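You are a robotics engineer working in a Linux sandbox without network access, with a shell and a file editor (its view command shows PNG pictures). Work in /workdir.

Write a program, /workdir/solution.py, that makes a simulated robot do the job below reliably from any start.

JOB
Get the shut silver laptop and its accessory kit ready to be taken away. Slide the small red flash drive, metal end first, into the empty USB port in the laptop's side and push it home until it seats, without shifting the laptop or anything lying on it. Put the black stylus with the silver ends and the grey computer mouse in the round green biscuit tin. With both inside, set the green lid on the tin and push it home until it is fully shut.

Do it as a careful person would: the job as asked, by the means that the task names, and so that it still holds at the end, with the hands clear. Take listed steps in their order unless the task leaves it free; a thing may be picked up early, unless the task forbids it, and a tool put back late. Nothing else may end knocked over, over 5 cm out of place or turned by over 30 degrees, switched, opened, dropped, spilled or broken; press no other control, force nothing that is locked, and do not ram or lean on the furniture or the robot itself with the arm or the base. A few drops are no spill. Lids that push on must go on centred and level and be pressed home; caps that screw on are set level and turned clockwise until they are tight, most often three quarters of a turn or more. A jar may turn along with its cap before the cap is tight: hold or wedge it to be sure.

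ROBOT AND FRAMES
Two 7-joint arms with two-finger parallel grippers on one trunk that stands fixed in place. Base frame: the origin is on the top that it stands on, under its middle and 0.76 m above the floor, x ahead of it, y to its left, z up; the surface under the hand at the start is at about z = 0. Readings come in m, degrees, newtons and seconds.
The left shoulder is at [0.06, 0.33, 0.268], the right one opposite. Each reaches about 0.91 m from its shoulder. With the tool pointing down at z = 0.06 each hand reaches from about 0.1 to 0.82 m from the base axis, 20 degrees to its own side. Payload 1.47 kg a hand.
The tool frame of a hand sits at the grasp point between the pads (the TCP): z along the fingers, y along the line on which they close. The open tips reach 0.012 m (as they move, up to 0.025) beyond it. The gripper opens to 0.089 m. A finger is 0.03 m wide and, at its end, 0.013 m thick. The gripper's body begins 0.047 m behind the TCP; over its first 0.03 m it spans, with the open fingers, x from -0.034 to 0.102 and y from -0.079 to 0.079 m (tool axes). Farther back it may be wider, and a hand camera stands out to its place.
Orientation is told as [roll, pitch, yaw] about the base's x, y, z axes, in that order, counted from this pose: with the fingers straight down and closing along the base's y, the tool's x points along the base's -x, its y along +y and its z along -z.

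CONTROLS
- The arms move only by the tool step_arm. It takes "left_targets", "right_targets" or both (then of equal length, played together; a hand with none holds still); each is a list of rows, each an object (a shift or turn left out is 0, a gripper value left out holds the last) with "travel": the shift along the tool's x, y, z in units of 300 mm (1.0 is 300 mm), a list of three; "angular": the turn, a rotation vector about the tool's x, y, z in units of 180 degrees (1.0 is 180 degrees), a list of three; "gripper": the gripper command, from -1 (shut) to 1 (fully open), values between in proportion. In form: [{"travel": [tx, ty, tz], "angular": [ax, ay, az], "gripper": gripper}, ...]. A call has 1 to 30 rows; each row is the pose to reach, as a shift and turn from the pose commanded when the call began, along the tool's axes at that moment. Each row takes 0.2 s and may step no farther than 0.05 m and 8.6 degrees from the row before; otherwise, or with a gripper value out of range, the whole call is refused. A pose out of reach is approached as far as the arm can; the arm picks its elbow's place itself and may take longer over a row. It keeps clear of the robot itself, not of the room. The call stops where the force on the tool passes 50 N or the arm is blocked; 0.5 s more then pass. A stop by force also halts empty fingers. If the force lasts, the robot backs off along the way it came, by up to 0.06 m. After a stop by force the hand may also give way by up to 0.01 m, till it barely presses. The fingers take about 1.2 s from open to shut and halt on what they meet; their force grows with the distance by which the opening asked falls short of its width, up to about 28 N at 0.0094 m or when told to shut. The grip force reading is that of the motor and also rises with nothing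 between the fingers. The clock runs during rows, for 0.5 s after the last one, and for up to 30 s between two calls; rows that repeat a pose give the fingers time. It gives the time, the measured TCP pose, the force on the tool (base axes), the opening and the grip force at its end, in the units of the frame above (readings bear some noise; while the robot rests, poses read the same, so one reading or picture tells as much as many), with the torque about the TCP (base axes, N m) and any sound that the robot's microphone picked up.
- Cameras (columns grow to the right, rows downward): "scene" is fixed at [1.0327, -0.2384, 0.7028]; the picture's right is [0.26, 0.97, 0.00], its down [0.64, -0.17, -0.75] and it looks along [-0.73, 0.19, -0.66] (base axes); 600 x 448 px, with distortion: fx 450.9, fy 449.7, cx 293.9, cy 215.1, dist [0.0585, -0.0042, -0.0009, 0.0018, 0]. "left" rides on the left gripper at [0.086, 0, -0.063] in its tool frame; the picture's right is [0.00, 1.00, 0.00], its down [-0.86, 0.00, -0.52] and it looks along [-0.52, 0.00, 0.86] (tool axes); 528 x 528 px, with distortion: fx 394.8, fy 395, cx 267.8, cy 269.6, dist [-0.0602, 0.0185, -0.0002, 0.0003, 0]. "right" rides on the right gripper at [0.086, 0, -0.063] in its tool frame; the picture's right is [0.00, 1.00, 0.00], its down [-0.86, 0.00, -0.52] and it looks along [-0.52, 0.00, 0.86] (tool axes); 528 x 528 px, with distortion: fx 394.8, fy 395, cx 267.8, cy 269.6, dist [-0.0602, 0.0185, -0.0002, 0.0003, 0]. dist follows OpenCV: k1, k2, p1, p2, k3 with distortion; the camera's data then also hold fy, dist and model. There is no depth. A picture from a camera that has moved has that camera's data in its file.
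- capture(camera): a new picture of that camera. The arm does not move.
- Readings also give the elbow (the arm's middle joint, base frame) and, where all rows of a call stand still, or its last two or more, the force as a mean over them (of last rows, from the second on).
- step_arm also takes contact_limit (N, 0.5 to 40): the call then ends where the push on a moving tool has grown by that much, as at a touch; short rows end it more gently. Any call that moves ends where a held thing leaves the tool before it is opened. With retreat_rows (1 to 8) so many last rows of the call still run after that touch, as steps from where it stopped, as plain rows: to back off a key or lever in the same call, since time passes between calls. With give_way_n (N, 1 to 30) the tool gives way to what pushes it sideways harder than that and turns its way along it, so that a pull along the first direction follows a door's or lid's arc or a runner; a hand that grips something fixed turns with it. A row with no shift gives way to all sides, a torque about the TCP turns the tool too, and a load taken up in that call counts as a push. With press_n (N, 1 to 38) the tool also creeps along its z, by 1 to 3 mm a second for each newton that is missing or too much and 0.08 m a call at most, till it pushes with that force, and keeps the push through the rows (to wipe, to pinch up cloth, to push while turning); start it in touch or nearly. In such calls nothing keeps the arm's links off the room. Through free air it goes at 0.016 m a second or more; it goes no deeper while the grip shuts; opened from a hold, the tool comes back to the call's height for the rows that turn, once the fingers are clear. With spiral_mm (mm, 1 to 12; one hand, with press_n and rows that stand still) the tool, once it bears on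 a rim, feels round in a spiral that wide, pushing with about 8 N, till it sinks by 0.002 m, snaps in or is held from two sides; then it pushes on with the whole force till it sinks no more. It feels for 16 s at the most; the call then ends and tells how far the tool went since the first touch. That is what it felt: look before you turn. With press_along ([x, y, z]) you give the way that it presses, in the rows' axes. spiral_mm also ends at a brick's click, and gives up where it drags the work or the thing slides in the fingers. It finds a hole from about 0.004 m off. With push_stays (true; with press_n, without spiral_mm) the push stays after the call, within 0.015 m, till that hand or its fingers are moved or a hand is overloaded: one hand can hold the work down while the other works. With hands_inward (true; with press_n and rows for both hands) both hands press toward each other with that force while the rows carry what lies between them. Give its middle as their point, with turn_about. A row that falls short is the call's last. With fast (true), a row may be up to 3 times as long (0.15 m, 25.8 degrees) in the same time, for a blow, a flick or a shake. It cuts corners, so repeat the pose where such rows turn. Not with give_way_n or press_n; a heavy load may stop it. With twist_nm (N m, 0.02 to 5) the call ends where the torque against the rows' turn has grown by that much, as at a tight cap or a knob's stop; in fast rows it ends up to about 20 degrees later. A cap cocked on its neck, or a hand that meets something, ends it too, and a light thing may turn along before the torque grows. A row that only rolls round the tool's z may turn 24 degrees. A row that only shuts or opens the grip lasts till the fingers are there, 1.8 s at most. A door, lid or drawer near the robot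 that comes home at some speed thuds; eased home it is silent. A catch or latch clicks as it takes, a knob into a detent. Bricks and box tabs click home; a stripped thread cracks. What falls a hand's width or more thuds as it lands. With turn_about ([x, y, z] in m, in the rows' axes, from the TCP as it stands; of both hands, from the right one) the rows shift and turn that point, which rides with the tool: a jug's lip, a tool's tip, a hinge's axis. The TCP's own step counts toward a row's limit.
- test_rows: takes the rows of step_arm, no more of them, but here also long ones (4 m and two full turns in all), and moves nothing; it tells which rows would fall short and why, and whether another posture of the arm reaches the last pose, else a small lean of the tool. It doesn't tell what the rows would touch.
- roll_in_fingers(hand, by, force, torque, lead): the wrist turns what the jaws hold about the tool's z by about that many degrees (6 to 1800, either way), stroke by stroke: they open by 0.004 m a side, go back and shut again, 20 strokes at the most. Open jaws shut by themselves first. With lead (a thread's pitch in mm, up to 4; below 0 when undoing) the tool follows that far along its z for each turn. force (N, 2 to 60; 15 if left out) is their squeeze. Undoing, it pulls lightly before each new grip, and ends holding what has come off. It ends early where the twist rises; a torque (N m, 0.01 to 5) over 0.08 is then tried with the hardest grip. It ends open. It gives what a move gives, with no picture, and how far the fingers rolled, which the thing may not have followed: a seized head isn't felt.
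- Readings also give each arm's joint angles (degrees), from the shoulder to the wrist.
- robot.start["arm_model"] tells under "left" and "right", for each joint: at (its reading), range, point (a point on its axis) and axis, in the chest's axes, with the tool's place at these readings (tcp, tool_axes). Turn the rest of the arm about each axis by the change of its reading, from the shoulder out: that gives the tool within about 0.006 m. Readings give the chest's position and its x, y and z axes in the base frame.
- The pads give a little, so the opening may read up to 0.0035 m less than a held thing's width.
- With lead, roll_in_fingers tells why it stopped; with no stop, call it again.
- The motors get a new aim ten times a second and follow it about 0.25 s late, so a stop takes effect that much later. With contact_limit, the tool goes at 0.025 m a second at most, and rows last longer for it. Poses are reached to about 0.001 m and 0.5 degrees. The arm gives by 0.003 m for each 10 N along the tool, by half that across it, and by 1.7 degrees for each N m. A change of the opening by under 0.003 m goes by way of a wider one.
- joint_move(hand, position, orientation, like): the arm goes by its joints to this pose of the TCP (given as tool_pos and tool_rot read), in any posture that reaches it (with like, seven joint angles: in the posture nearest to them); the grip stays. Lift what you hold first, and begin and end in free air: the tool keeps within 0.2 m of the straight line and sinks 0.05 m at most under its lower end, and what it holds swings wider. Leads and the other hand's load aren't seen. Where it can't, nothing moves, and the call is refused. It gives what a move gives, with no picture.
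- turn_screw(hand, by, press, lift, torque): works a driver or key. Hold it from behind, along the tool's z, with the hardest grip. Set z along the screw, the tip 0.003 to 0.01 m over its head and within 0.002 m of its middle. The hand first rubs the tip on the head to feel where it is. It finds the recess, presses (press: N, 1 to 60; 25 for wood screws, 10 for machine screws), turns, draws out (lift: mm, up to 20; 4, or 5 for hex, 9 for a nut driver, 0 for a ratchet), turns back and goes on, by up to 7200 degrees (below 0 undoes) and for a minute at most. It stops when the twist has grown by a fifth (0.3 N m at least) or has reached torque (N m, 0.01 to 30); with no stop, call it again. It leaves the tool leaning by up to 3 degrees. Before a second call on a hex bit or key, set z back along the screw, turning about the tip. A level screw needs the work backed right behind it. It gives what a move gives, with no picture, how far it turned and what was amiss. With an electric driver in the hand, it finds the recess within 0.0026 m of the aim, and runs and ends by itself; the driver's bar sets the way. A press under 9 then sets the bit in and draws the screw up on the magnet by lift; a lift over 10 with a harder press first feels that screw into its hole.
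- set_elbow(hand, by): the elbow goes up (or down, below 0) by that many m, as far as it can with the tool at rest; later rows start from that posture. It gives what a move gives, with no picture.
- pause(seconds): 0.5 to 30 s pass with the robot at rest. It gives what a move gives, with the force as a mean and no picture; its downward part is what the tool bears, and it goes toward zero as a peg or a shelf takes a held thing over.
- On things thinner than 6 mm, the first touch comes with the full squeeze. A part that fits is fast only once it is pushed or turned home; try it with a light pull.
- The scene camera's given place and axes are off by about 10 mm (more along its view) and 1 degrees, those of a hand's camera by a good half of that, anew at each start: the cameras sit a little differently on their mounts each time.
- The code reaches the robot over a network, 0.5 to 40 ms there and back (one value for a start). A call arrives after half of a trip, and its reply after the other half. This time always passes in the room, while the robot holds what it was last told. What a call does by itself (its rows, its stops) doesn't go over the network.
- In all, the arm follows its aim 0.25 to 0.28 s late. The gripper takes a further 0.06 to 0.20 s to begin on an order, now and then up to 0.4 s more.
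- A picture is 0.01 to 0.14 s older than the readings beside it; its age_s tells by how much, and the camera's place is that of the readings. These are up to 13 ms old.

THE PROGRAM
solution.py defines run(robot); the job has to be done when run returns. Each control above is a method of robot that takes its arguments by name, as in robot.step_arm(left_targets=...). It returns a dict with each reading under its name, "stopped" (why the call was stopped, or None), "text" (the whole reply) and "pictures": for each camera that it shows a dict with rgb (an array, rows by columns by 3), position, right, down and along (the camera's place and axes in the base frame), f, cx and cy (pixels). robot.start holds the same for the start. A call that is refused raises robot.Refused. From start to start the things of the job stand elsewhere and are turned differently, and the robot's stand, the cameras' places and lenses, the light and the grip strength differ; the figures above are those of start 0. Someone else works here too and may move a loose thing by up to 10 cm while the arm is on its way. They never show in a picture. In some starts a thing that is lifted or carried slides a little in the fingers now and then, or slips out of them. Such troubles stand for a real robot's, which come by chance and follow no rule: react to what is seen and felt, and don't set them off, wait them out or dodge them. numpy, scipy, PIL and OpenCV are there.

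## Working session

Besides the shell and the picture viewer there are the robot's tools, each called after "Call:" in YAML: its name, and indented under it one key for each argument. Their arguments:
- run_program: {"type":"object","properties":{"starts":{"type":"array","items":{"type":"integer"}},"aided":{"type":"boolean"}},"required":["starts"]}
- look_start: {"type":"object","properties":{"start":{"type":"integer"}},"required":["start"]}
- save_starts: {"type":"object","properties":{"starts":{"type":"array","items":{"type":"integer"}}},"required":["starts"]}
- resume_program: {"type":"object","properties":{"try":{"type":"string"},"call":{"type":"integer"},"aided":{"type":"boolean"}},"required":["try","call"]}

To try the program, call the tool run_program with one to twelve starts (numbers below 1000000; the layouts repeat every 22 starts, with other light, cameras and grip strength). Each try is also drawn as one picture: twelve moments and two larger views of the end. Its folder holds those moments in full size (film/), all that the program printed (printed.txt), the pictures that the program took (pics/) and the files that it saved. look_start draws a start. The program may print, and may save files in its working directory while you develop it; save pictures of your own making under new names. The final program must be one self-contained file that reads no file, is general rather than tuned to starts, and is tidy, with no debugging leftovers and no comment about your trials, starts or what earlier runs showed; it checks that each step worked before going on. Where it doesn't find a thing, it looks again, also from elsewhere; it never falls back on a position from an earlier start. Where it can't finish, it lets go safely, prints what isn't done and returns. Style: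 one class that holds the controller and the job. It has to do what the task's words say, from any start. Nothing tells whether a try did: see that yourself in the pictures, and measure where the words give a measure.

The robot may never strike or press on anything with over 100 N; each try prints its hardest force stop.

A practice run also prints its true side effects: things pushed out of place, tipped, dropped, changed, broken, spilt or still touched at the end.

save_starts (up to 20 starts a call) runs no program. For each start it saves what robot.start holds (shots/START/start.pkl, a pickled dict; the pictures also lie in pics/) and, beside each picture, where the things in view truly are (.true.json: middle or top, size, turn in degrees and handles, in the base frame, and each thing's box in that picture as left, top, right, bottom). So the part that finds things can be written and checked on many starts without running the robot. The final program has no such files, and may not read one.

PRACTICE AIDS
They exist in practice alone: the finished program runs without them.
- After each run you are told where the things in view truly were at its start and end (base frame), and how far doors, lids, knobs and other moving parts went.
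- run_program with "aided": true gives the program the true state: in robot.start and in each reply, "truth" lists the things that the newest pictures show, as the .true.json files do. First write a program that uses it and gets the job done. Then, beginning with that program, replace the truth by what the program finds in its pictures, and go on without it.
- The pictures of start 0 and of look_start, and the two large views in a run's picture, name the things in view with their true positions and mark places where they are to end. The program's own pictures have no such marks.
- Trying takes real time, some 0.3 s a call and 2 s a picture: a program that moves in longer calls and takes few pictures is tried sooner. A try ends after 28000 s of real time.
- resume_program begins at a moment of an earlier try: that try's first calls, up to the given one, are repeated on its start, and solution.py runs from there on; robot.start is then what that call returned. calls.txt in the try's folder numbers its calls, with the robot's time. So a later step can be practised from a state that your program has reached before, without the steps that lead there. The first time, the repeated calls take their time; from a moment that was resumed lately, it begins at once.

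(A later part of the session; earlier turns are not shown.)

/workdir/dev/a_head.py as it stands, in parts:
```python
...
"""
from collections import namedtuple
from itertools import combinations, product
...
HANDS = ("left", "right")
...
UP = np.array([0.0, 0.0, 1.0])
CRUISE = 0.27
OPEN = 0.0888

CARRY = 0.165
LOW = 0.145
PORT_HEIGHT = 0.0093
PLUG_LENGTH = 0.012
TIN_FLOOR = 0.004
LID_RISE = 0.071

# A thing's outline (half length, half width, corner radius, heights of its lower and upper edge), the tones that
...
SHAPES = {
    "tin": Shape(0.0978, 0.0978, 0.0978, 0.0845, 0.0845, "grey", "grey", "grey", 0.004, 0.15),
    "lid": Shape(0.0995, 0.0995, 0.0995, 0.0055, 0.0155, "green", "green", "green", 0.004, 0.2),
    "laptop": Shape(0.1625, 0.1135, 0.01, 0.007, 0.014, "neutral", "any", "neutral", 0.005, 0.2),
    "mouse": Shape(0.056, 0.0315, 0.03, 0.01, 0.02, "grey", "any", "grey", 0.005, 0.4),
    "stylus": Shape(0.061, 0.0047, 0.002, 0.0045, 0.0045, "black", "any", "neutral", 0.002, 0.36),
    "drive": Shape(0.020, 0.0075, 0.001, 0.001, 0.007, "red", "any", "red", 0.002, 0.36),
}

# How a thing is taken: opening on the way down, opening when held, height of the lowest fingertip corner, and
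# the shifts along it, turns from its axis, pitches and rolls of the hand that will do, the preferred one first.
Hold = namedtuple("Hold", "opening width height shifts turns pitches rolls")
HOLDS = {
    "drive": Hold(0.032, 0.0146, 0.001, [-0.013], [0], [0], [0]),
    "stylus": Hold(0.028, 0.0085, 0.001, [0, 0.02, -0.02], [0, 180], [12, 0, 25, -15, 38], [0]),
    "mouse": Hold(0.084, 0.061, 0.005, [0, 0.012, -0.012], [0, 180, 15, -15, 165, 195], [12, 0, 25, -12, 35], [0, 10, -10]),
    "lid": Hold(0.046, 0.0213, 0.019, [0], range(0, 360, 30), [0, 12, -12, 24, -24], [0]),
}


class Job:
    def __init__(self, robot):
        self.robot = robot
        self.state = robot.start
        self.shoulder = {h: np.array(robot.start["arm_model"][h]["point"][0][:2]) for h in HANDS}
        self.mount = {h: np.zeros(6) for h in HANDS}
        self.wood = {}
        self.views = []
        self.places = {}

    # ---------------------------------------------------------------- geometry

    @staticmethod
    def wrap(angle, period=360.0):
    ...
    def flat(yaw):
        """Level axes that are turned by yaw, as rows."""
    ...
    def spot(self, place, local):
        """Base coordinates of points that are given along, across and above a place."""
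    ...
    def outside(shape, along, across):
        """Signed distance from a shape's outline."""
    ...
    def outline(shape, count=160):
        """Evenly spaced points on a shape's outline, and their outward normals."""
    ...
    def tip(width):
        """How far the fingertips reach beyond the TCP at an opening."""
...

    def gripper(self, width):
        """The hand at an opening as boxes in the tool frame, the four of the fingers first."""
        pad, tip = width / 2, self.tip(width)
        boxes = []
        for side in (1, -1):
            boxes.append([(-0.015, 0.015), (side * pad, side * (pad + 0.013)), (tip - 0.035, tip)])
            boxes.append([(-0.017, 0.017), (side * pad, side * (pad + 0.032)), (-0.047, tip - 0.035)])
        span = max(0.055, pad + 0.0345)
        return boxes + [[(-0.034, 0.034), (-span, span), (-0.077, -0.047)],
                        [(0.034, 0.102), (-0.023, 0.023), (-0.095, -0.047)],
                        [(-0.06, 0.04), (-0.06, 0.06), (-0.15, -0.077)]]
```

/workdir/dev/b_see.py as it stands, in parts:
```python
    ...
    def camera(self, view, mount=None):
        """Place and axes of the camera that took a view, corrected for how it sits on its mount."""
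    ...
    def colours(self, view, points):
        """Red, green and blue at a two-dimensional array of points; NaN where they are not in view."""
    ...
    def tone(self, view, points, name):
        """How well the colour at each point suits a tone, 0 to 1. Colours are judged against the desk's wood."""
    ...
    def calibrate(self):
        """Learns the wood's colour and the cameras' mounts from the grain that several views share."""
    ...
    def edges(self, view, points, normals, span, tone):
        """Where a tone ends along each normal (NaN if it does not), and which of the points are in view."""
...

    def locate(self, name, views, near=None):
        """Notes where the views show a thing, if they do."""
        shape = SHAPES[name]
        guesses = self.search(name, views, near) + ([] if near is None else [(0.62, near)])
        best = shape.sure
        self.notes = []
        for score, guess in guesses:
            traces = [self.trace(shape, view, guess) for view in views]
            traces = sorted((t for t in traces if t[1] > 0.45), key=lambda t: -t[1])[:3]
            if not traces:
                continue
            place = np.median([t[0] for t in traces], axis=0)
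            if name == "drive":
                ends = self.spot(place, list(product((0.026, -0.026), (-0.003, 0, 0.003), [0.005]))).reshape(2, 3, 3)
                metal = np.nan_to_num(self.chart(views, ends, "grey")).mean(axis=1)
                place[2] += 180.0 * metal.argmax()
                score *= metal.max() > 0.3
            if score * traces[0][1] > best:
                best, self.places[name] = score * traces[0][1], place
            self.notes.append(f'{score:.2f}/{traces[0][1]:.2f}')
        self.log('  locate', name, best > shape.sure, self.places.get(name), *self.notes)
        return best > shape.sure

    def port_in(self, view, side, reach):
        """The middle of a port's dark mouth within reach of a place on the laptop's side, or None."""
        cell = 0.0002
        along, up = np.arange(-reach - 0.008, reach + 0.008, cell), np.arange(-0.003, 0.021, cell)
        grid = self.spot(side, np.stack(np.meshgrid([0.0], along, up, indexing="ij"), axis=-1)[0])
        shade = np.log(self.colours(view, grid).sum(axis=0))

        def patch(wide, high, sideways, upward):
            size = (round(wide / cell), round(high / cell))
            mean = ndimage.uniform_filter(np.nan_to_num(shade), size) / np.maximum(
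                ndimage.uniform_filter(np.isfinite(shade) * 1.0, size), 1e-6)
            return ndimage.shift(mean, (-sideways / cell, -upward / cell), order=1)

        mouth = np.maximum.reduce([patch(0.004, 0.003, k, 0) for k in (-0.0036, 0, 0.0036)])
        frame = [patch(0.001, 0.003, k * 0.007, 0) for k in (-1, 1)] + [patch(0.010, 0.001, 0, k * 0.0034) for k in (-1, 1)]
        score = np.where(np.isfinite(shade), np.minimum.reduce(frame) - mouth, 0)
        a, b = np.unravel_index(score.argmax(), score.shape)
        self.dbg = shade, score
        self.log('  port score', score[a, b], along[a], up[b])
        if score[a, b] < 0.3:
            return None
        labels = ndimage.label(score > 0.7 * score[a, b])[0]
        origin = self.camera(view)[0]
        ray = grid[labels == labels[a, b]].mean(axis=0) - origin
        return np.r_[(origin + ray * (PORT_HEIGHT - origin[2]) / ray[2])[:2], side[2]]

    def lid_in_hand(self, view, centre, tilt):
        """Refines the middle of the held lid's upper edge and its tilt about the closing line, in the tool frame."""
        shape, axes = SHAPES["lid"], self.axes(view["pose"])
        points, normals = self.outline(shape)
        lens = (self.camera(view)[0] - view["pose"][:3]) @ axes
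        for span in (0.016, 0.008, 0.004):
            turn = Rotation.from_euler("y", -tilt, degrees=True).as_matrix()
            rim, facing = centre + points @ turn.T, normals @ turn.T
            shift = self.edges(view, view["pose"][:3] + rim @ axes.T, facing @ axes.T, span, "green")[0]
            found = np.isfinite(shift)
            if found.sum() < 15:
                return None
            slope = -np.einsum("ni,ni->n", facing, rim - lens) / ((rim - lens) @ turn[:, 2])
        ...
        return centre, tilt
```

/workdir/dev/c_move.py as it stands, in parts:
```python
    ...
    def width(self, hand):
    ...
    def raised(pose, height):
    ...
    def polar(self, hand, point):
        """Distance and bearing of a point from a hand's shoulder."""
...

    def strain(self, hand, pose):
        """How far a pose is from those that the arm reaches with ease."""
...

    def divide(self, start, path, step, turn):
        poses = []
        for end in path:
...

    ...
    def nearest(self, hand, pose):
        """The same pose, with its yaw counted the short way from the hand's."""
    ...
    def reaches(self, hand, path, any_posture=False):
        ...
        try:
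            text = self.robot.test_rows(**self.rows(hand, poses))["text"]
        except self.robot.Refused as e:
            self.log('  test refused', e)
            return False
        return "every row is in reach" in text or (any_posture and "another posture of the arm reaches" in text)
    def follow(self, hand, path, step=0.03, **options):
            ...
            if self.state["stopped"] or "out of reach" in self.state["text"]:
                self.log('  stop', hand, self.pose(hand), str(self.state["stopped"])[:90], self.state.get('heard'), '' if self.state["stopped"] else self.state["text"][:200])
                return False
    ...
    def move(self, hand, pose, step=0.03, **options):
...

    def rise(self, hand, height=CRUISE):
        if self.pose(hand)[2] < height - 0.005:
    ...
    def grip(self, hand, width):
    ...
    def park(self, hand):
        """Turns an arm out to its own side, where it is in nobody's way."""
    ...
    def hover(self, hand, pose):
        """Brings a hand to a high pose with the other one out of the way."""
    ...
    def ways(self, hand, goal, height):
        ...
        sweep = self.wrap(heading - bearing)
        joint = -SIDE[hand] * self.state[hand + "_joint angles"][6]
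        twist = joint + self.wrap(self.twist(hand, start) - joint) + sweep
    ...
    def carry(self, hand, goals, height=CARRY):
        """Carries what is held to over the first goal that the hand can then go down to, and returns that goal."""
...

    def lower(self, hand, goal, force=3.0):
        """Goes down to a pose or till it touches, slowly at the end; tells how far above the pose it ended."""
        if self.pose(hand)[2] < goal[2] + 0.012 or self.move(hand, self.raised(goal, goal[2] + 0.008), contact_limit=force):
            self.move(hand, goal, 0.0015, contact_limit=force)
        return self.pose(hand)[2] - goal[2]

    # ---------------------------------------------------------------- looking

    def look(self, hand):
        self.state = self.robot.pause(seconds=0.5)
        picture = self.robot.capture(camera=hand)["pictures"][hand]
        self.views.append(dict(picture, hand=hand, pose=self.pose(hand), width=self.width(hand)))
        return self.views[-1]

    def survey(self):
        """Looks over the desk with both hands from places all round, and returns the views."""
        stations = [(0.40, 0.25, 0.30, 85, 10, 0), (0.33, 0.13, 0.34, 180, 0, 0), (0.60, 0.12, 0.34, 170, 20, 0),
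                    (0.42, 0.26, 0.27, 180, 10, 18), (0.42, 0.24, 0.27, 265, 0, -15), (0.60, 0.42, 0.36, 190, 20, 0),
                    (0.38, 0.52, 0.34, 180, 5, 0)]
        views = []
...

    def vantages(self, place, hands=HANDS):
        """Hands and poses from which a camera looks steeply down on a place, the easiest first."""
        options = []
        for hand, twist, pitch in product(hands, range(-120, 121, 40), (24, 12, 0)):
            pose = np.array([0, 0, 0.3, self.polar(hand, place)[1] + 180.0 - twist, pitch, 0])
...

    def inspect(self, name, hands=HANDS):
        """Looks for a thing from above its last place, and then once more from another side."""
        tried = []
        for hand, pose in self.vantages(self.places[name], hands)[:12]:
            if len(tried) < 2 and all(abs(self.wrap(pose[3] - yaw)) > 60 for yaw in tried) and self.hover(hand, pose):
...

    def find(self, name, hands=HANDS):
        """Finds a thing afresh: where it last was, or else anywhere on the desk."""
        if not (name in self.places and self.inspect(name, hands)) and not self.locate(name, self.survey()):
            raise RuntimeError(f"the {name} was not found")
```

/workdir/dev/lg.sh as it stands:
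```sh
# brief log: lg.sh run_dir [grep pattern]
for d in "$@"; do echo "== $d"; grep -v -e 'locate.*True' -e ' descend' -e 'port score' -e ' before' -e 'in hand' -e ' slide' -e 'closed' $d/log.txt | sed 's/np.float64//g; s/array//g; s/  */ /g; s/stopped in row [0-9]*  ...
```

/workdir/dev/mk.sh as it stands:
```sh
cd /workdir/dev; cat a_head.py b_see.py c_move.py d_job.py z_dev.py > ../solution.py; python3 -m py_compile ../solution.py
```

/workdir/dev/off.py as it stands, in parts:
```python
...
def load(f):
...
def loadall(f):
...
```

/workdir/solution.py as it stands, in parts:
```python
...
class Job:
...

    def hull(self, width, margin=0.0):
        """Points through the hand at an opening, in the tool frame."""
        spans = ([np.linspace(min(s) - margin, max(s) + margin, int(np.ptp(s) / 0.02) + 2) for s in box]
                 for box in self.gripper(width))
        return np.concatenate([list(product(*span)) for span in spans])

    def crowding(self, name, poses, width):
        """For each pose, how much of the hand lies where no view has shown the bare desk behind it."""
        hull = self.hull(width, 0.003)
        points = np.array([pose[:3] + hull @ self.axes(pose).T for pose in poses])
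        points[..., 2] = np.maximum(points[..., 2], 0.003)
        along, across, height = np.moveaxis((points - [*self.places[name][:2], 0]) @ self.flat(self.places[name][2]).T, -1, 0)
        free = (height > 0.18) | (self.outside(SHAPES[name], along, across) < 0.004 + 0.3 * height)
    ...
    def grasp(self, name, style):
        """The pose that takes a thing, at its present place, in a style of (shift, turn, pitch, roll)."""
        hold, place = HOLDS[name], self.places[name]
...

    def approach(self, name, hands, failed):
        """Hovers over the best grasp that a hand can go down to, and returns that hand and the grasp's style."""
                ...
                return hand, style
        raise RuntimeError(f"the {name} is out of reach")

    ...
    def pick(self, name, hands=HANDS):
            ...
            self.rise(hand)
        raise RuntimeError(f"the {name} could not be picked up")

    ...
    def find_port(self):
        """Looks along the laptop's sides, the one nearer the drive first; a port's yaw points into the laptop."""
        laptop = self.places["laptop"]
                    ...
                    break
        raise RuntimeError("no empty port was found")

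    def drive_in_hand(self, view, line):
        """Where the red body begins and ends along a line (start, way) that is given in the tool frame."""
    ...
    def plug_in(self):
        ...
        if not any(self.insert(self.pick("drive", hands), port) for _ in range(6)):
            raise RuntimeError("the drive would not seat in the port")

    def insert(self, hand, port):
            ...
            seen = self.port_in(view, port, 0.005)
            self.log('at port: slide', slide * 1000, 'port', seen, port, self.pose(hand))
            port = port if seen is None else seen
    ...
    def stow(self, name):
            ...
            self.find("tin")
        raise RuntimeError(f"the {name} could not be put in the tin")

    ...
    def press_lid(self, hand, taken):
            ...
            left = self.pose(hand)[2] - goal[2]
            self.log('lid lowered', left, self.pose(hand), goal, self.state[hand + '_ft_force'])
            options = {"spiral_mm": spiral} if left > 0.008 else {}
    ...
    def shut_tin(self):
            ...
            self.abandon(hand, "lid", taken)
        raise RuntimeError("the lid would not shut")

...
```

```bash
cd /workdir/dev; mkdir -p old; cp a_head.py b_see.py c_move.py d_job.py old/
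python3 - <<'E'
s=open('a_head.py').read()
s=s.replace('''CRUISE = 0.27
OPEN = 0.0888

CARRY = 0.165
LOW = 0.145
PORT_HEIGHT''','''OPEN = 0.0888

# Heights of the TCP for moves by the joints, for carrying, and for the look before going down.
CRUISE, CARRY, LOW = 0.27, 0.165, 0.145

PORT_HEIGHT''')
s=s.replace('''LID_RISE = 0.071
''','''LID_TOP = 0.016
LID_RISE = 0.071
''')
s=s.replace('''"red", "any", "red", 0.002, 0.36),
}
''','''"red", "any", "red", 0.002, 0.36),
}
THINGS = tuple(SHAPES)
SHAPES["plugged drive"] = SHAPES["drive"]._replace(low=0.0068, high=0.0128)
SHAPES["shut lid"] = SHAPES["lid"]._replace(low=0.0055 + LID_RISE, high=0.0155 + LID_RISE)
''')
s=s.replace('''Hold(0.028, 0.0085, 0.001, [0, 0.02, -0.02], [0, 180], [12, 0, 25, -15, 38], [0]),''','''Hold(0.026, 0.0095, 0.001, [0, 0.02, -0.02, 0.04, -0.04], [0, 180], [12, 0, 25, -15, 38], [0, 7, -7]),''')
s=s.replace('''[0, 12, -12, 24, -24], [0]),
}
''','''[0, -12, 12, -24], [0]),
}

# What is being carried: by which hand, its name, and the pose at which it was taken.
Load = namedtuple("Load", "hand name taken")
''')
s=s.replace('''        self.places = {}
''','''        self.places = {}
        self.load = None
        self.packed = np.zeros((0, 3))
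''')
s+='''
    def hull(self, width, margin=0.0):
        """Points through the hand at an opening, in the tool frame."""
        spans = ([np.linspace(min(s) - margin, max(s) + margin, int(np.ptp(s) / 0.02) + 2) for s in box]
                 for box in self.gripper(width))
        return np.concatenate([list(product(*span)) for span in spans])

    @staticmethod
    def tin_gap(points):
        """How far points that are counted from the tin's foot lie outside its wall and above its rim."""
        return np.linalg.norm(points[..., :2], axis=-1) - SHAPES["tin"].length, points[..., 2] - SHAPES["tin"].high
'''
open('a_head.py','w').write(s)

s=open('b_see.py').read()
s=s.replace('''    def locate(self, name, views, near=None):
        """Notes where the views show a thing, if they do."""''','''    def locate(self, name, views, near=None, strictness=1.0):
        """Notes where the views show a thing, if they do."""''')
s=s.replace('''        best = shape.sure
        self.notes = []
''','''        best = needed = strictness * shape.sure
        self.notes = []  # DEV
''')
s=s.replace('''            self.notes.append(f'{score:.2f}/{traces[0][1]:.2f}')''','''            self.notes.append(f'{score:.2f}/{traces[0][1]:.2f}')  # DEV''')
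s=s.replace("best > shape.sure","best > needed")
s=s.replace("        self.dbg = shade, score\n","")
i=s.index("    def lid_in_hand")
s=s[:i]+'''    def drive_in_hand(self, view, front):
        """How far the held drive's red body ends beyond a point in the tool frame; NaN if that is not seen."""
        axes = self.axes(view["pose"])
        points = view["pose"][:3] + (front + np.linspace(-0.004, 0.004, 9)[:, None] * [0, 1, 0]) @ axes.T
        shifts = self.edges(view, points, np.tile(-axes[:, 0], (9, 1)), 0.007, "red")[0]
        return np.nanmedian(shifts) if np.isfinite(shifts).any() else np.nan

    def lid_in_hand(self, view, seat):
        """Refines how the lid sits in the hand: its middle in the tool frame, and the pitch and roll that level it."""
        axes = self.axes(view["pose"])
        points, normals = self.outline(SHAPES["lid"], 320)
        lens = (self.camera(view)[0] - view["pose"][:3]) @ axes
        for span in (0.03, 0.02, 0.012, 0.006, 0.004):
            turn = Rotation.from_euler("YX", seat[3:], degrees=True).as_matrix()
            rim, facing = seat[:3] + points @ turn, normals @ turn
            shift = self.edges(view, view["pose"][:3] + rim @ axes.T, facing @ axes.T, span, "green")[0]
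            found = np.isfinite(shift)
            if found.sum() < 25:
                return None
            slope = -np.einsum("ni,ni->n", facing, rim - lens) / ((rim - lens) @ turn[2])
            design = np.column_stack([normals[:, :2], slope, slope * points[:, 0], -slope * points[:, 1]])[found]
            scale = np.array([1e-3, 1e-3, 1e-3, 1e-2, 1e-2])
            fit = least_squares(lambda x: np.r_[design @ x - shift[found], 1e-4 * x / scale], np.zeros(5),
                                loss="cauchy", f_scale=span / 8, x_scale=scale).x
            seat = seat + np.r_[fit[:3] @ turn, np.degrees(fit[3:])]
        self.log('  lid fit', seat * [1000, 1000, 1000, 1, 1], found.sum(), np.median(np.abs(design @ fit - shift[found])) * 1000)
        return seat if np.median(np.abs(design @ fit - shift[found])) < 0.0005 and abs(seat[1]) < 0.006 else None

    def in_tin(self, name, view):
        """Whether a thing's outline shows on the smooth floor of the tin; if so, the room it takes is noted."""
        shape, cell = SHAPES[name], 0.001
        offsets = np.moveaxis(np.mgrid[-100:101, -100:101], 0, -1) * cell
        floor = np.insert(offsets + self.places["tin"][:2], 2, TIN_FLOOR + shape.low, axis=2)
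        slope = ndimage.gaussian_gradient_magnitude(np.log(self.colours(view, floor).sum(axis=0)), 1.0)
        marks = (slope > (0.07 if name == "stylus" else 0.045)) & (np.linalg.norm(offsets, axis=2) < 0.088)
        marks = ndimage.binary_dilation(marks, iterations=2) * 1.0
        found = []
        for yaw in np.arange(0.0, 180.0, 4.0):
            ring = np.abs(self.outside(shape, *np.moveaxis(offsets @ self.flat(yaw)[:2, :2].T, -1, 0))) < cell
            share = cv2.filter2D(marks, -1, ring / ring.sum(), borderType=cv2.BORDER_CONSTANT)
            found.append((share.max(), [*offsets.reshape(-1, 2)[share.argmax()], yaw]))
        share, place = max(found)
        self.log('in tin', name, round(share, 2), np.array(place))
        if share > 0.8:
            self.packed = self.spot(place, self.outline(shape, 24)[0])
        return share > 0.8
'''
open('b_see.py','w').write(s)

s=open('c_move.py').read()
a=s.index("    def strain"); b=s.index("    def divide")
s=s[:a]+'''    def stretch(self, hand, point):
        """How awkwardly near to a shoulder or far from it a point is."""
        radius = self.polar(hand, point)[0]
        return abs(radius - 0.42) + max(20 * (0.23 - radius), 12 * (radius - 0.63), 0)

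    def strain(self, hand, pose):
        """How far a pose is from those that the arm reaches with ease."""
        twist = abs(self.twist(hand, pose))
        return self.stretch(hand, pose[:3] - 0.25 * self.axes(pose)[:, 2]) + twist / 900 + max(twist - 160, 0) / 30

'''+s[b:]
a=s.index("    def rise"); b=s.index("    def grip")
s=s[:a]+'''    def rise(self, hand):
        """Lifts a hand straight up, and then toward its shoulder if the arm is too short for that."""
        if self.pose(hand)[2] < CRUISE - 0.005 and not self.move(hand, self.raised(self.pose(hand), CRUISE)):
            pose = self.raised(self.pose(hand), CRUISE)
            radius = self.polar(hand, pose)[0]
            if not self.state["stopped"] and radius > 0.55:
                pose[:2] += (self.shoulder[hand] - pose[:2]) * 0.1 / radius
            self.move(hand, pose)

'''+s[b:]
a=s.index("    def lower"); b=s.index("    # ---------------------------------------------------------------- looking")
s=s[:a]+'''    def lower(self, hand, goal, force=3.0):
        """Goes down to a pose, slowly at the end, or till a touch repeats; tells how far above the pose it ended."""
        left = self.pose(hand)[2] - goal[2]
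        for _ in range(4):
            if left < 0.012 or self.move(hand, self.raised(goal, goal[2] + 0.008), contact_limit=force):
                self.move(hand, goal, 0.0015, contact_limit=force)
            before, left = left, self.pose(hand)[2] - goal[2]
            if left < 0.004 or before - left < 0.003:
                break
        return left

    def press(self, hand, way, force, **options):
        """Pushes along a way in the base frame till the hand goes no farther; True if something snapped home."""
        self.state = self.robot.step_arm(**{hand + "_targets": [{}] * 8}, press_n=force,
                                         press_along=(way @ self.axes(self.pose(hand))).tolist(), **options)
        self.log(' pressed', self.pose(hand), self.state.get("heard"), str(self.state["stopped"])[:60], [v for k, v in self.state.items() if 'went' in k or k == hand + '_mean force'])
        return "snap" in str(self.state.get("heard"))

'''+s[b:]
s=s.replace("def vantages(self, place, hands=HANDS)","def vantages(self, place)").replace("product(hands, range(-120","product(HANDS, range(-120")
s=s.replace("def inspect(self, name, hands=HANDS)","def inspect(self, name)").replace("self.vantages(self.places[name], hands)","self.vantages(self.places[name])")
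s=s.replace("def find(self, name, hands=HANDS)","def find(self, name)").replace("self.inspect(name, hands)","self.inspect(name)")
s=s.replace("except self.robot.Refused as e:\n            self.log('  test refused', e)\n","except self.robot.Refused:\n")
s=s.replace("except self.robot.Refused as e:\n            self.log('  swing refused', hand, pose, e)\n","except self.robot.Refused:\n            self.log('  swing refused', hand, pose)\n")
s=s.replace(""", '' if self.state["stopped"] else self.state["text"][:200])""",")")
open('c_move.py','w').write(s)
E
cat > d_job.py <<'E'

    # ---------------------------------------------------------------- taking things

    def crowding(self, name, poses, width):
        """For each pose, how much of the hand lies where no view has shown the bare desk behind it."""
        place, hull = self.places[name], self.hull(width, 0.003)
        points = np.array([pose[:3] + hull @ self.axes(pose).T for pose in poses])
        points[..., 2] = np.maximum(points[..., 2], 0.003)
        along, across, height = np.moveaxis((points - [*place[:2], 0]) @ self.flat(place[2]).T, -1, 0)
        free = (height > 0.18) | (self.outside(SHAPES[name], along, across) < 0.004 + 0.3 * height)
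        for view in self.views:
            free |= self.tone(view, points, "wood") > 0.9
        return np.sum(~free * np.interp(height, (0.02, 0.06, 0.12), (3.0, 1.0, 0.1)), axis=1)

    def grasp(self, name, style):
        """The pose that takes a thing, at its present place, in a style of (shift, turn, pitch, roll)."""
        hold, place = HOLDS[name], self.places[name]
        shift, turn, pitch, roll = style
        pose = np.array([0, 0, 0, (0 if name == "lid" else place[2]) + turn, pitch, roll], float)
        sines = np.abs(np.sin(np.radians([pitch, roll])))
        height = hold.height + sines @ [0.015, hold.width / 2 + 0.013]
        inset = 0.01 if name in ("mouse", "lid") else 0.0
        axis = self.axes(pose)[:, 2]
        pose[:3] = self.spot(place, [shift, 0, height]) - axis * self.tip(hold.width) + axis * [1, 1, 0] * inset
        return pose

    def grasps(self, name, bound, failed):
        """Hands and styles for taking a thing to where it is bound, the best first and unlike those that failed."""
        hold = HOLDS[name]
        styles = list(product(hold.shifts, hold.turns, hold.pitches, hold.rolls))
        poses = [self.grasp(name, style) for style in styles]
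        hull, options = self.hull(hold.opening), []
        for style, pose, crowding in zip(styles, poses, self.crowding(name, poses, hold.opening)):
            room = np.maximum(*self.tin_gap(pose[:3] + hull @ self.axes(pose).T - [*self.places["tin"][:2], 0])).min()
            shift, turn, pitch, roll = style
            cost = (crowding / 12 + 500 * max(0.006 - room, 0) + 15 * abs(shift) + abs(roll) / 12
                    + abs(self.wrap(turn, 30 if name == "lid" else 180)) / 15 + abs(pitch - hold.pitches[0]) / 40
                    + sum(0.3 * (turn == other[1]) * (1 + (style == other)) for other in failed))
            options += [(cost + self.strain(hand, pose) + self.stretch(hand, bound), hand, style) for hand in HANDS]
            self.why = {**getattr(self, 'why', {}), style: (round(cost, 2), round(crowding, 1), round(room, 3))}  # DEV
        return [option[1:] for option in sorted(options)]

    def approach(self, name, grasps):
        """Hovers over the first grasp that its hand can go down to, and returns that hand and the grasp's style."""
        for hand, style in grasps[:150]:
            pose = self.grasp(name, style)
            self.park(HANDS[hand == "left"])
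            self.rise(hand)
            self.grip(hand, HOLDS[name].opening)
            if (self.reaches(hand, [pose], any_posture=True) and self.hover(hand, self.raised(pose, CRUISE))
                    and self.reaches(hand, [self.nearest(hand, pose)])):
                self.log('approach', name, hand, style, self.why[style], np.round(self.state[hand + "_joint angles"]))
                return hand, style
        raise RuntimeError(f"the {name} is out of reach")

    def stays(self, hand, name, style, slack, strictness):
        """Looks at a thing again; True if its grasp is still within some slack of where it was thought to be."""
        before = self.grasp(name, style)
        if not self.locate(name, [self.look(hand)], self.places[name], strictness):
            return False
        shift = self.grasp(name, style) - before
        self.log(' descend', name, 'shift', shift * [1000, 1000, 1000, 1, 1, 1])
        return np.linalg.norm(shift[:2]) < slack and abs(self.wrap(shift[3])) < 12

    def descend(self, hand, name, style):
        """Goes down to a grasp in two stages and looks after each, but for the lid, which by then fills the view."""
        return (self.move(hand, self.raised(self.grasp(name, style), LOW))
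                and self.stays(hand, name, style, 0.015, 1.0)
                and self.lower(hand, self.grasp(name, style)) < 0.003
                and (name == "lid" or self.stays(hand, name, style, 0.2 * HOLDS[name].opening, 0.7)))

    def holds(self, hand, name):
        return abs(self.width(hand) - HOLDS[name].width) < 0.002 + 0.12 * HOLDS[name].width

    def pick(self, name, bound):
        """Finds a thing and grips it where it lies."""
        failed = []
        for _ in range(7):
            self.find(name)
            hand, style = self.approach(name, self.grasps(name, bound, failed))
            if self.descend(hand, name, style):
                self.grip(hand, 0.0)
                self.log(' closed', name, self.width(hand), self.pose(hand))
                if self.holds(hand, name):
                    self.load = Load(hand, name, self.pose(hand))
                    return
                self.grip(hand, HOLDS[name].opening)
            failed.append(style)
            self.rise(hand)
        raise RuntimeError(f"the {name} could not be picked up")

    def let_go(self):
        """Opens the fingers a little, notes where the load is left and lifts the hand clear."""
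        (hand, name, taken), self.load = self.load, None
        pose = self.pose(hand)
        self.places[name] = np.r_[pose[:2], self.places[name][2] + pose[3] - taken[3]]
        self.grip(hand, self.width(hand) + 0.012)
        self.rise(hand)

    def set_down(self, back=True):
        """Sets the load down if it is still held, where it was taken or right under the hand, and lets go."""
        hand, name, taken = self.load
        self.log('set down', name, self.holds(hand, name), self.width(hand))
        if back and self.holds(hand, name):
            self.carry(hand, [taken])
        if self.holds(hand, name):
            self.lower(hand, self.raised(self.pose(hand), taken[2] - 0.001), 2.0)
        self.let_go()

    # ---------------------------------------------------------------- the flash drive

    def find_port(self):
        """Looks along the laptop's sides, the one nearer the drive first; a port's yaw points into the laptop."""
        laptop = self.places["laptop"]
        sides = [np.r_[self.spot(laptop, [sign * SHAPES["laptop"].length, 0, 0])[:2], laptop[2] + 90 * (1 + sign)]
                 for sign in (1, -1)]
        sides.sort(key=lambda side: np.linalg.norm(side[:2] - self.places["drive"][:2]))
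        for side, shift in product(sides, (0.0, -0.06, 0.06)):
            pose = np.r_[self.spot(side, [-0.05, shift, 0.115]), side[2], -20.0, 0]
            for hand in sorted(HANDS, key=lambda h: self.strain(h, pose)):
                if self.hover(hand, self.raised(pose, CRUISE)) and self.reaches(hand, [self.nearest(hand, pose)]):
                    self.grip(hand, OPEN)
                    self.move(hand, self.raised(pose, CARRY))
                    self.move(hand, pose, contact_limit=3.0)
                    port = self.port_in(self.look(hand), side, SHAPES["laptop"].width - 0.01)
                    self.log('port', port)
                    if port is not None:
                        return port
                    break
        raise RuntimeError("no empty port was found")

    def insert(self, port, slack):
        """Takes the drive to the port and pushes it home, unless it has slid by more than some slack on the way."""
        hand, name, taken = self.load
        front = (self.spot(self.places[name], [SHAPES[name].length, 0, SHAPES[name].high]) - taken[:3]) @ self.axes(taken)
        front[1] = 0.0
        first = self.drive_in_hand(self.look(hand), front)

        def before(gap):
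            tcp = self.spot(port, [front[0] - PLUG_LENGTH - gap, 0, taken[2] + PORT_HEIGHT - 0.0035])
            return np.r_[tcp, port[2], taken[4], 0]

        wait = before(0.016)
        near = np.linalg.norm(taken[:2] - wait[:2]) < 0.04 and abs(self.wrap(taken[3] - port[2])) < 20
        if not (self.carry(hand, [wait], wait[2] + 0.005 if near else CARRY) is not None
                and self.holds(hand, name) and self.lower(hand, wait) < 0.0025):
            return False
        view = self.look(hand)
        self.log('at port: slide', first * 1000, (self.drive_in_hand(view, front) - first) * 1000, self.pose(hand) - self.nearest(hand, wait))
        if np.nan_to_num(abs(self.drive_in_hand(view, front) - first), nan=0.0025) > slack:
            return False
        mouth = self.port_in(view, port, 0.005)
        port = port if mouth is None else mouth
        inward = self.flat(port[2])[0]
        self.move(hand, before(0.0025), 0.003, contact_limit=3.0)
        snapped = self.press(hand, inward, 7.0, spiral_mm=3.0)
        depth = (self.pose(hand) - before(0.0))[:3] @ inward
        self.log('depth', depth, mouth)
        if depth > PLUG_LENGTH - (0.004 if snapped else 0.0015):
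            self.places["plugged drive"] = np.r_[self.spot(port, [-SHAPES[name].length, 0, 0])[:2], port[2]]
            return True
        self.move(hand, np.r_[self.pose(hand)[:3] - inward * max(depth + 0.016, 0), self.pose(hand)[3:]], 0.004)
        return False

    def plug_in(self):
        for _ in range(2):
            port = self.find_port()
            for slack in (0.001, 0.0015, 0.002, 0.003):
                self.pick("drive", self.spot(port, [-0.033, 0, 0]))
                if self.insert(port, slack):
                    return self.let_go()
                self.set_down(back=False)
            self.find("laptop")
        raise RuntimeError("the drive would not seat in the port")

    # ---------------------------------------------------------------- the tin

    def clash(self, pose, body):
        """The cost of a pose over the tin's foot in room for the other thing: the stylus belongs at the wall."""
        points = (pose[:3] + body @ self.axes(pose).T) * [1, 1, 0]
        if self.load.name == "stylus":
            return -25 * np.linalg.norm(points, axis=1).min()
        along, across, _ = ((self.packed - points.mean(axis=0)) @ self.flat(pose[3]).T).T
        return 80 * (0.02 - self.outside(SHAPES["mouse"], along, across).min(initial=0.02))

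    def berths(self, body):
        """Poses that lay the load on the tin's floor with room for the hand, the best first."""
        hand, name, taken = self.load
        hull = np.r_[self.hull(self.width(hand) + 0.012), body]
        fits = []
        for pitch, roll in product({taken[4], np.clip(taken[4], -13, 13)}, (0, 12, -12) if name == "stylus" else {taken[5], 0}):
            points = hull @ self.axes([0, 0, 0, 0, pitch, roll]).T
            for along, across in product(np.arange(-0.05, 0.051, 0.005), repeat=2):
                tcp = np.array([along, across, TIN_FLOOR - points[:, 2].min()])
                radial, above = self.tin_gap(tcp + points)
                cramp = 100 * max(0.012 - np.maximum(-radial, above).min(), 0)
                fits.append((cramp + abs(pitch - taken[4]) / 25 + abs(roll - taken[5]) / 100, tcp, pitch, roll))
        least = min(fit[0] for fit in fits)
        options = []
        for yaw in taken[3] + np.arange(0.0, 360.0, 15.0):
            poses = [(cost, np.r_[tcp @ self.flat(yaw), yaw, pitch, roll]) for cost, tcp, pitch, roll in fits if cost < least + 0.6]
            cost, goal = min(((cost + self.clash(pose, body), pose) for cost, pose in poses), key=lambda pair: pair[0])
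            goal[:2] += self.places["tin"][:2]
            turn = abs(self.twist(hand, goal) - self.twist(hand, taken))
            options.append((cost + self.strain(hand, goal) + turn / 500, goal))
        self.log('berth', name, round(least, 2), min(options, key=lambda option: option[0]))
        return [option[1] for option in sorted(options, key=lambda option: option[0])]

    def lay_in(self):
        """Carries the load to the tin, makes sure where the tin is, and lowers it; True once it is on the floor."""
        hand, name, taken = self.load
        body = (self.spot(self.places[name], self.outline(SHAPES[name], 24)[0]) - taken[:3]) @ self.axes(taken)
        for _ in range(3):
            tin = self.places["tin"]
            goal = self.carry(hand, self.berths(body))
            if goal is None or not self.holds(hand, name):
                return False
            if not any(self.move(hand, self.raised(goal, height)) and self.locate("tin", [self.look(hand)], tin)
                       for height in (CARRY, CRUISE)):
                return False
            if np.linalg.norm(self.places["tin"][:2] - tin[:2]) < 0.004:
                self.move(hand, self.raised(goal, LOW))
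                if self.lower(hand, self.raised(goal, goal[2] - 0.001), 2.0) < 0.025:
                    self.log(' lowered', self.pose(hand)[2] - goal[2], self.width(hand))
                    return True
        return False

    def stow(self, name):
        for _ in range(5):
            self.pick(name, self.places["tin"])
            if self.lay_in():
                self.let_go()
            else:
                self.set_down()
            count = len(self.views)
            self.find("tin")
            if any(self.in_tin(name, view) for view in self.views[count:]):
                return
            over_tin = np.linalg.norm(self.places[name][:2] - self.places["tin"][:2]) < 0.08
            if over_tin and not self.locate(name, self.survey()):
                return
        raise RuntimeError(f"the {name} could not be put in the tin")

    def lid_pose(self, yaw, seat):
        """The pose at which the lid, as it sits in the hand, is level and fully home on the tin."""
        pose = np.r_[0.0, 0, 0, yaw, seat[3:]]
        pose[:3] = [*self.places["tin"][:2], SHAPES["shut lid"].high] - self.axes(pose) @ seat[:3]
        return pose

    def press_home(self, hand):
        """Opens the fingers, feels with their tips whether the lid has sunk in, and if so presses it shut."""
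        self.grip(hand, HOLDS["lid"].opening)
        pose = self.pose(hand)
        home = self.raised(pose, LID_RISE + LID_TOP - (self.hull(self.width(hand)) @ self.axes(pose)[2]).min())
        if self.lower(hand, home) > 0.005:
            self.log('lid is high', self.pose(hand)[2] - home[2])
            return False
        self.log('lid felt', self.pose(hand)[2] - home[2])
        snapped = self.press(hand, -UP, 16.0)
        self.log('lid pressed', self.pose(hand)[2] - home[2])
        return self.pose(hand)[2] - home[2] < (0.004 if snapped else 0.002)

    def set_lid(self):
        """Carries the lid to the tin, sets it on centred and level, and presses it home; True once it is shut."""
        hand, name, taken = self.load
        middle = ([*self.places[name][:2], SHAPES[name].high] - taken[:3]) @ self.axes(taken)
        seat = np.r_[middle * [1, 0, 1], taken[4:]]
        first = self.lid_in_hand(self.look(hand), seat)
        self.log('lid ref', seat * [1000, 1000, 1000, 1, 1])
        if first is not None and np.linalg.norm(first[:3] - seat[:3]) > 0.004:
            return False
        goals = [self.lid_pose(yaw, seat) for yaw in taken[3] + np.arange(0.0, 360.0, 15.0)]
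        goals.sort(key=lambda goal: self.strain(hand, goal) + abs(self.wrap(goal[3] - taken[3])) / 300)
        goal = self.carry(hand, goals, CARRY + 0.01)
        for spiral in (4.0, 7.0, 10.0):
            if goal is None or not self.holds(hand, name) or not self.move(hand, self.raised(goal, goal[2] + 0.04)):
                return False
            now = self.lid_in_hand(self.look(hand), seat)
            if now is not None:
                goal = self.lid_pose(goal[3], now if first is None else seat + now - first)
            self.move(hand, self.raised(goal, goal[2] + 0.025), 0.003, contact_limit=3.0)
            if self.lower(hand, goal) > 0.007 and self.holds(hand, name):
                self.log('lid on rim', self.pose(hand)[2] - goal[2])
                self.press(hand, -UP, 10.0, spiral_mm=spiral)
            self.log('lid lowered', self.pose(hand) - self.nearest(hand, goal), self.state.get("heard"))
            if self.press_home(hand):
                self.places["shut lid"] = self.places["tin"]
                return True
            self.move(hand, self.raised(self.pose(hand), self.pose(hand)[2] + 0.003))
            self.grip(hand, 0.0)
        return False

    def shut_tin(self):
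        for _ in range(4):
            self.pick("lid", self.places["tin"])
            if self.set_lid():
                return self.let_go()
            self.set_down()
            self.find("tin")
        raise RuntimeError("the lid would not shut")

    # ---------------------------------------------------------------- the job

    def prepare(self):
        views = self.survey()
        self.calibrate()
        for name in THINGS:
            if not self.locate(name, views):
                self.find(name)

    def review(self):
        """Looks from above at the lid and the drive, which must have stayed where they were put."""
        for name in ("shut lid", "plugged drive"):
            place = self.places[name]
            if not self.inspect(name) or np.linalg.norm(self.places[name][:2] - place[:2]) > 0.01:
                raise RuntimeError(f"the {name} is not seen in its place")
            self.log('review', name, (self.places[name] - place) * [1000, 1000, 1])

    def run(self):
        steps = [("find the things", self.prepare),
                 ("plug in the flash drive", self.plug_in),
                 ("put the stylus in the tin", lambda: self.stow("stylus")),
                 ("put the mouse in the tin", lambda: self.stow("mouse")),
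                 ("shut the tin", self.shut_tin),
                 ("confirm the result", self.review)]
        for number, (_, step) in enumerate(steps):
            try:
                step()
            except (RuntimeError, self.robot.Refused) as trouble:
                self.log('TROUBLE', trouble)
                print(f"Stopped because {trouble}. Not done: {', '.join(what for what, _ in steps[number:])}.")
                with suppress(self.robot.Refused):
                    if self.load:
                        self.set_down()
                    for hand in HANDS:
                        self.rise(hand)
                return
        print("The drive is plugged in, and the tin is shut with the stylus and the mouse inside.")
E
sed -i 's/^from collections import namedtuple/from collections import namedtuple\nfrom contextlib import suppress/' a_head.py
cat > z_dev.py <<'E'

    def log(self, *a):
        np.set_printoptions(precision=4, suppress=True, linewidth=200)
        print(f"[{self.state['time']:.0f}]", *a, file=self.logfile, flush=True)


def run(robot):
    import pickle, traceback
    job = Job(robot)
    job.logfile = open('log.txt', 'w')
    try:
        job.run()
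    except Exception:
        traceback.print_exc(file=job.logfile)
        print(traceback.format_exc()[-600:])
    job.logfile.close()
    pickle.dump(dict(views=[{k: v for k, v in w.items() if k != 'mask'} for w in job.views], mount=job.mount, wood=job.wood, places=job.places,
                     start={k: v for k, v in robot.start.items() if k != 'pictures'}), open('all.pkl', 'wb'))
E
sh mk.sh; python3 -m pyflakes ../solution.py 2>&1 | head; cat > t8.py <<'E'
from vw import *
import time
j=loadall('../runs/017_start48/all.pkl'); j.verbose=1
print(j.places)
j.views=j.views[:14]
j.locate('stylus',j.views); j.locate('tin',j.views)
t=time.time(); g=j.grasps('stylus',j.places['tin'],[]); print(time.time()-t)
for h,s in g[:12]: print(h,s,j.why[s])
h,s=g[0]; taken=j.grasp('stylus',s); j.load=Load(h,'stylus',taken); j.state=dict(j.state); j.state[h+'_grip_width']=0.0095
body=(j.spot(j.places['stylus'], j.outline(SHAPES['stylus'], 24)[0]) - taken[:3]) @ j.axes(taken)
t=time.time(); np.set_printoptions(precision=4); j.berths(body); print(time.time()-t)
for r,ix in ((53,(18,19,23,24,28,29,33,34,38,39,43,44)),):
    j=loadall(f'../runs/017_start{r}/all.pkl')
    print([round(j.drive_in_hand(j.views[i],np.array([-0.033,0,0.0194]))*1000,2) for i in ix])
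E
python3 t8.py | sed 's/np.float64//g; s/array//g; s/  */ /g'
```

```text
python3.13: No module named pyflakes
{'tin': ([ 0.21, -0.01, 0. ]), 'lid': ([0.28, 0.31, 0. ]), 'laptop': ([ 0.55, 0.15, 95.02]), 'mouse': ([ 0.45, -0.28, 171.78]), 'stylus': ([ 0.35, -0. , 91.99]), 'drive': ([ 0.66, -0.05, 95.28])}
 locate stylus True [ 0.34 0.01 91.41] 0.90/0.79
 locate tin True [ 0.21 -0.01 -0. ] 0.83/0.91
0.43442630767822266
left (0.04, 0, 25, -7) ((1.52), (0.2), (0.008))
right (0.04, 0, 25, -7) ((1.52), (0.2), (0.008))
left (0.04, 0, 38, 0) ((1.79), (0.2), (0.005))
left (0.04, 0, 38, -7) ((1.85), (0.2), (0.013))
right (0.04, 0, 38, 0) ((1.79), (0.2), (0.005))
right (0.04, 0, 38, -7) ((1.85), (0.2), (0.013))
left (0.04, 0, 25, 0) ((2.96), (3.7), (0.003))
right (0.04, 180, -15, 7) ((3.03), (3.0), (0.004))
left (0.04, 180, -15, 7) ((3.03), (3.0), (0.004))
left (0.02, 0, 38, -7) ((3.14), (1.5), (0.003))
right (0.04, 0, 25, 0) ((2.96), (3.7), (0.003))
right (0.02, 0, 38, -7) ((3.14), (1.5), (0.003))
berth stylus 0.53 ((-0.13251626131476504), ([ 0.1932, 0.0285, 0.0584, 421.4122, 13. , -12. ]))
0.8590347766876221
[(-0.96), (-3.78), (-0.61), (-0.27), (0.17), (-0.34), (-3.5), (-2.67), (-4.6), (-3.89), (0.52), (1.01)]
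```

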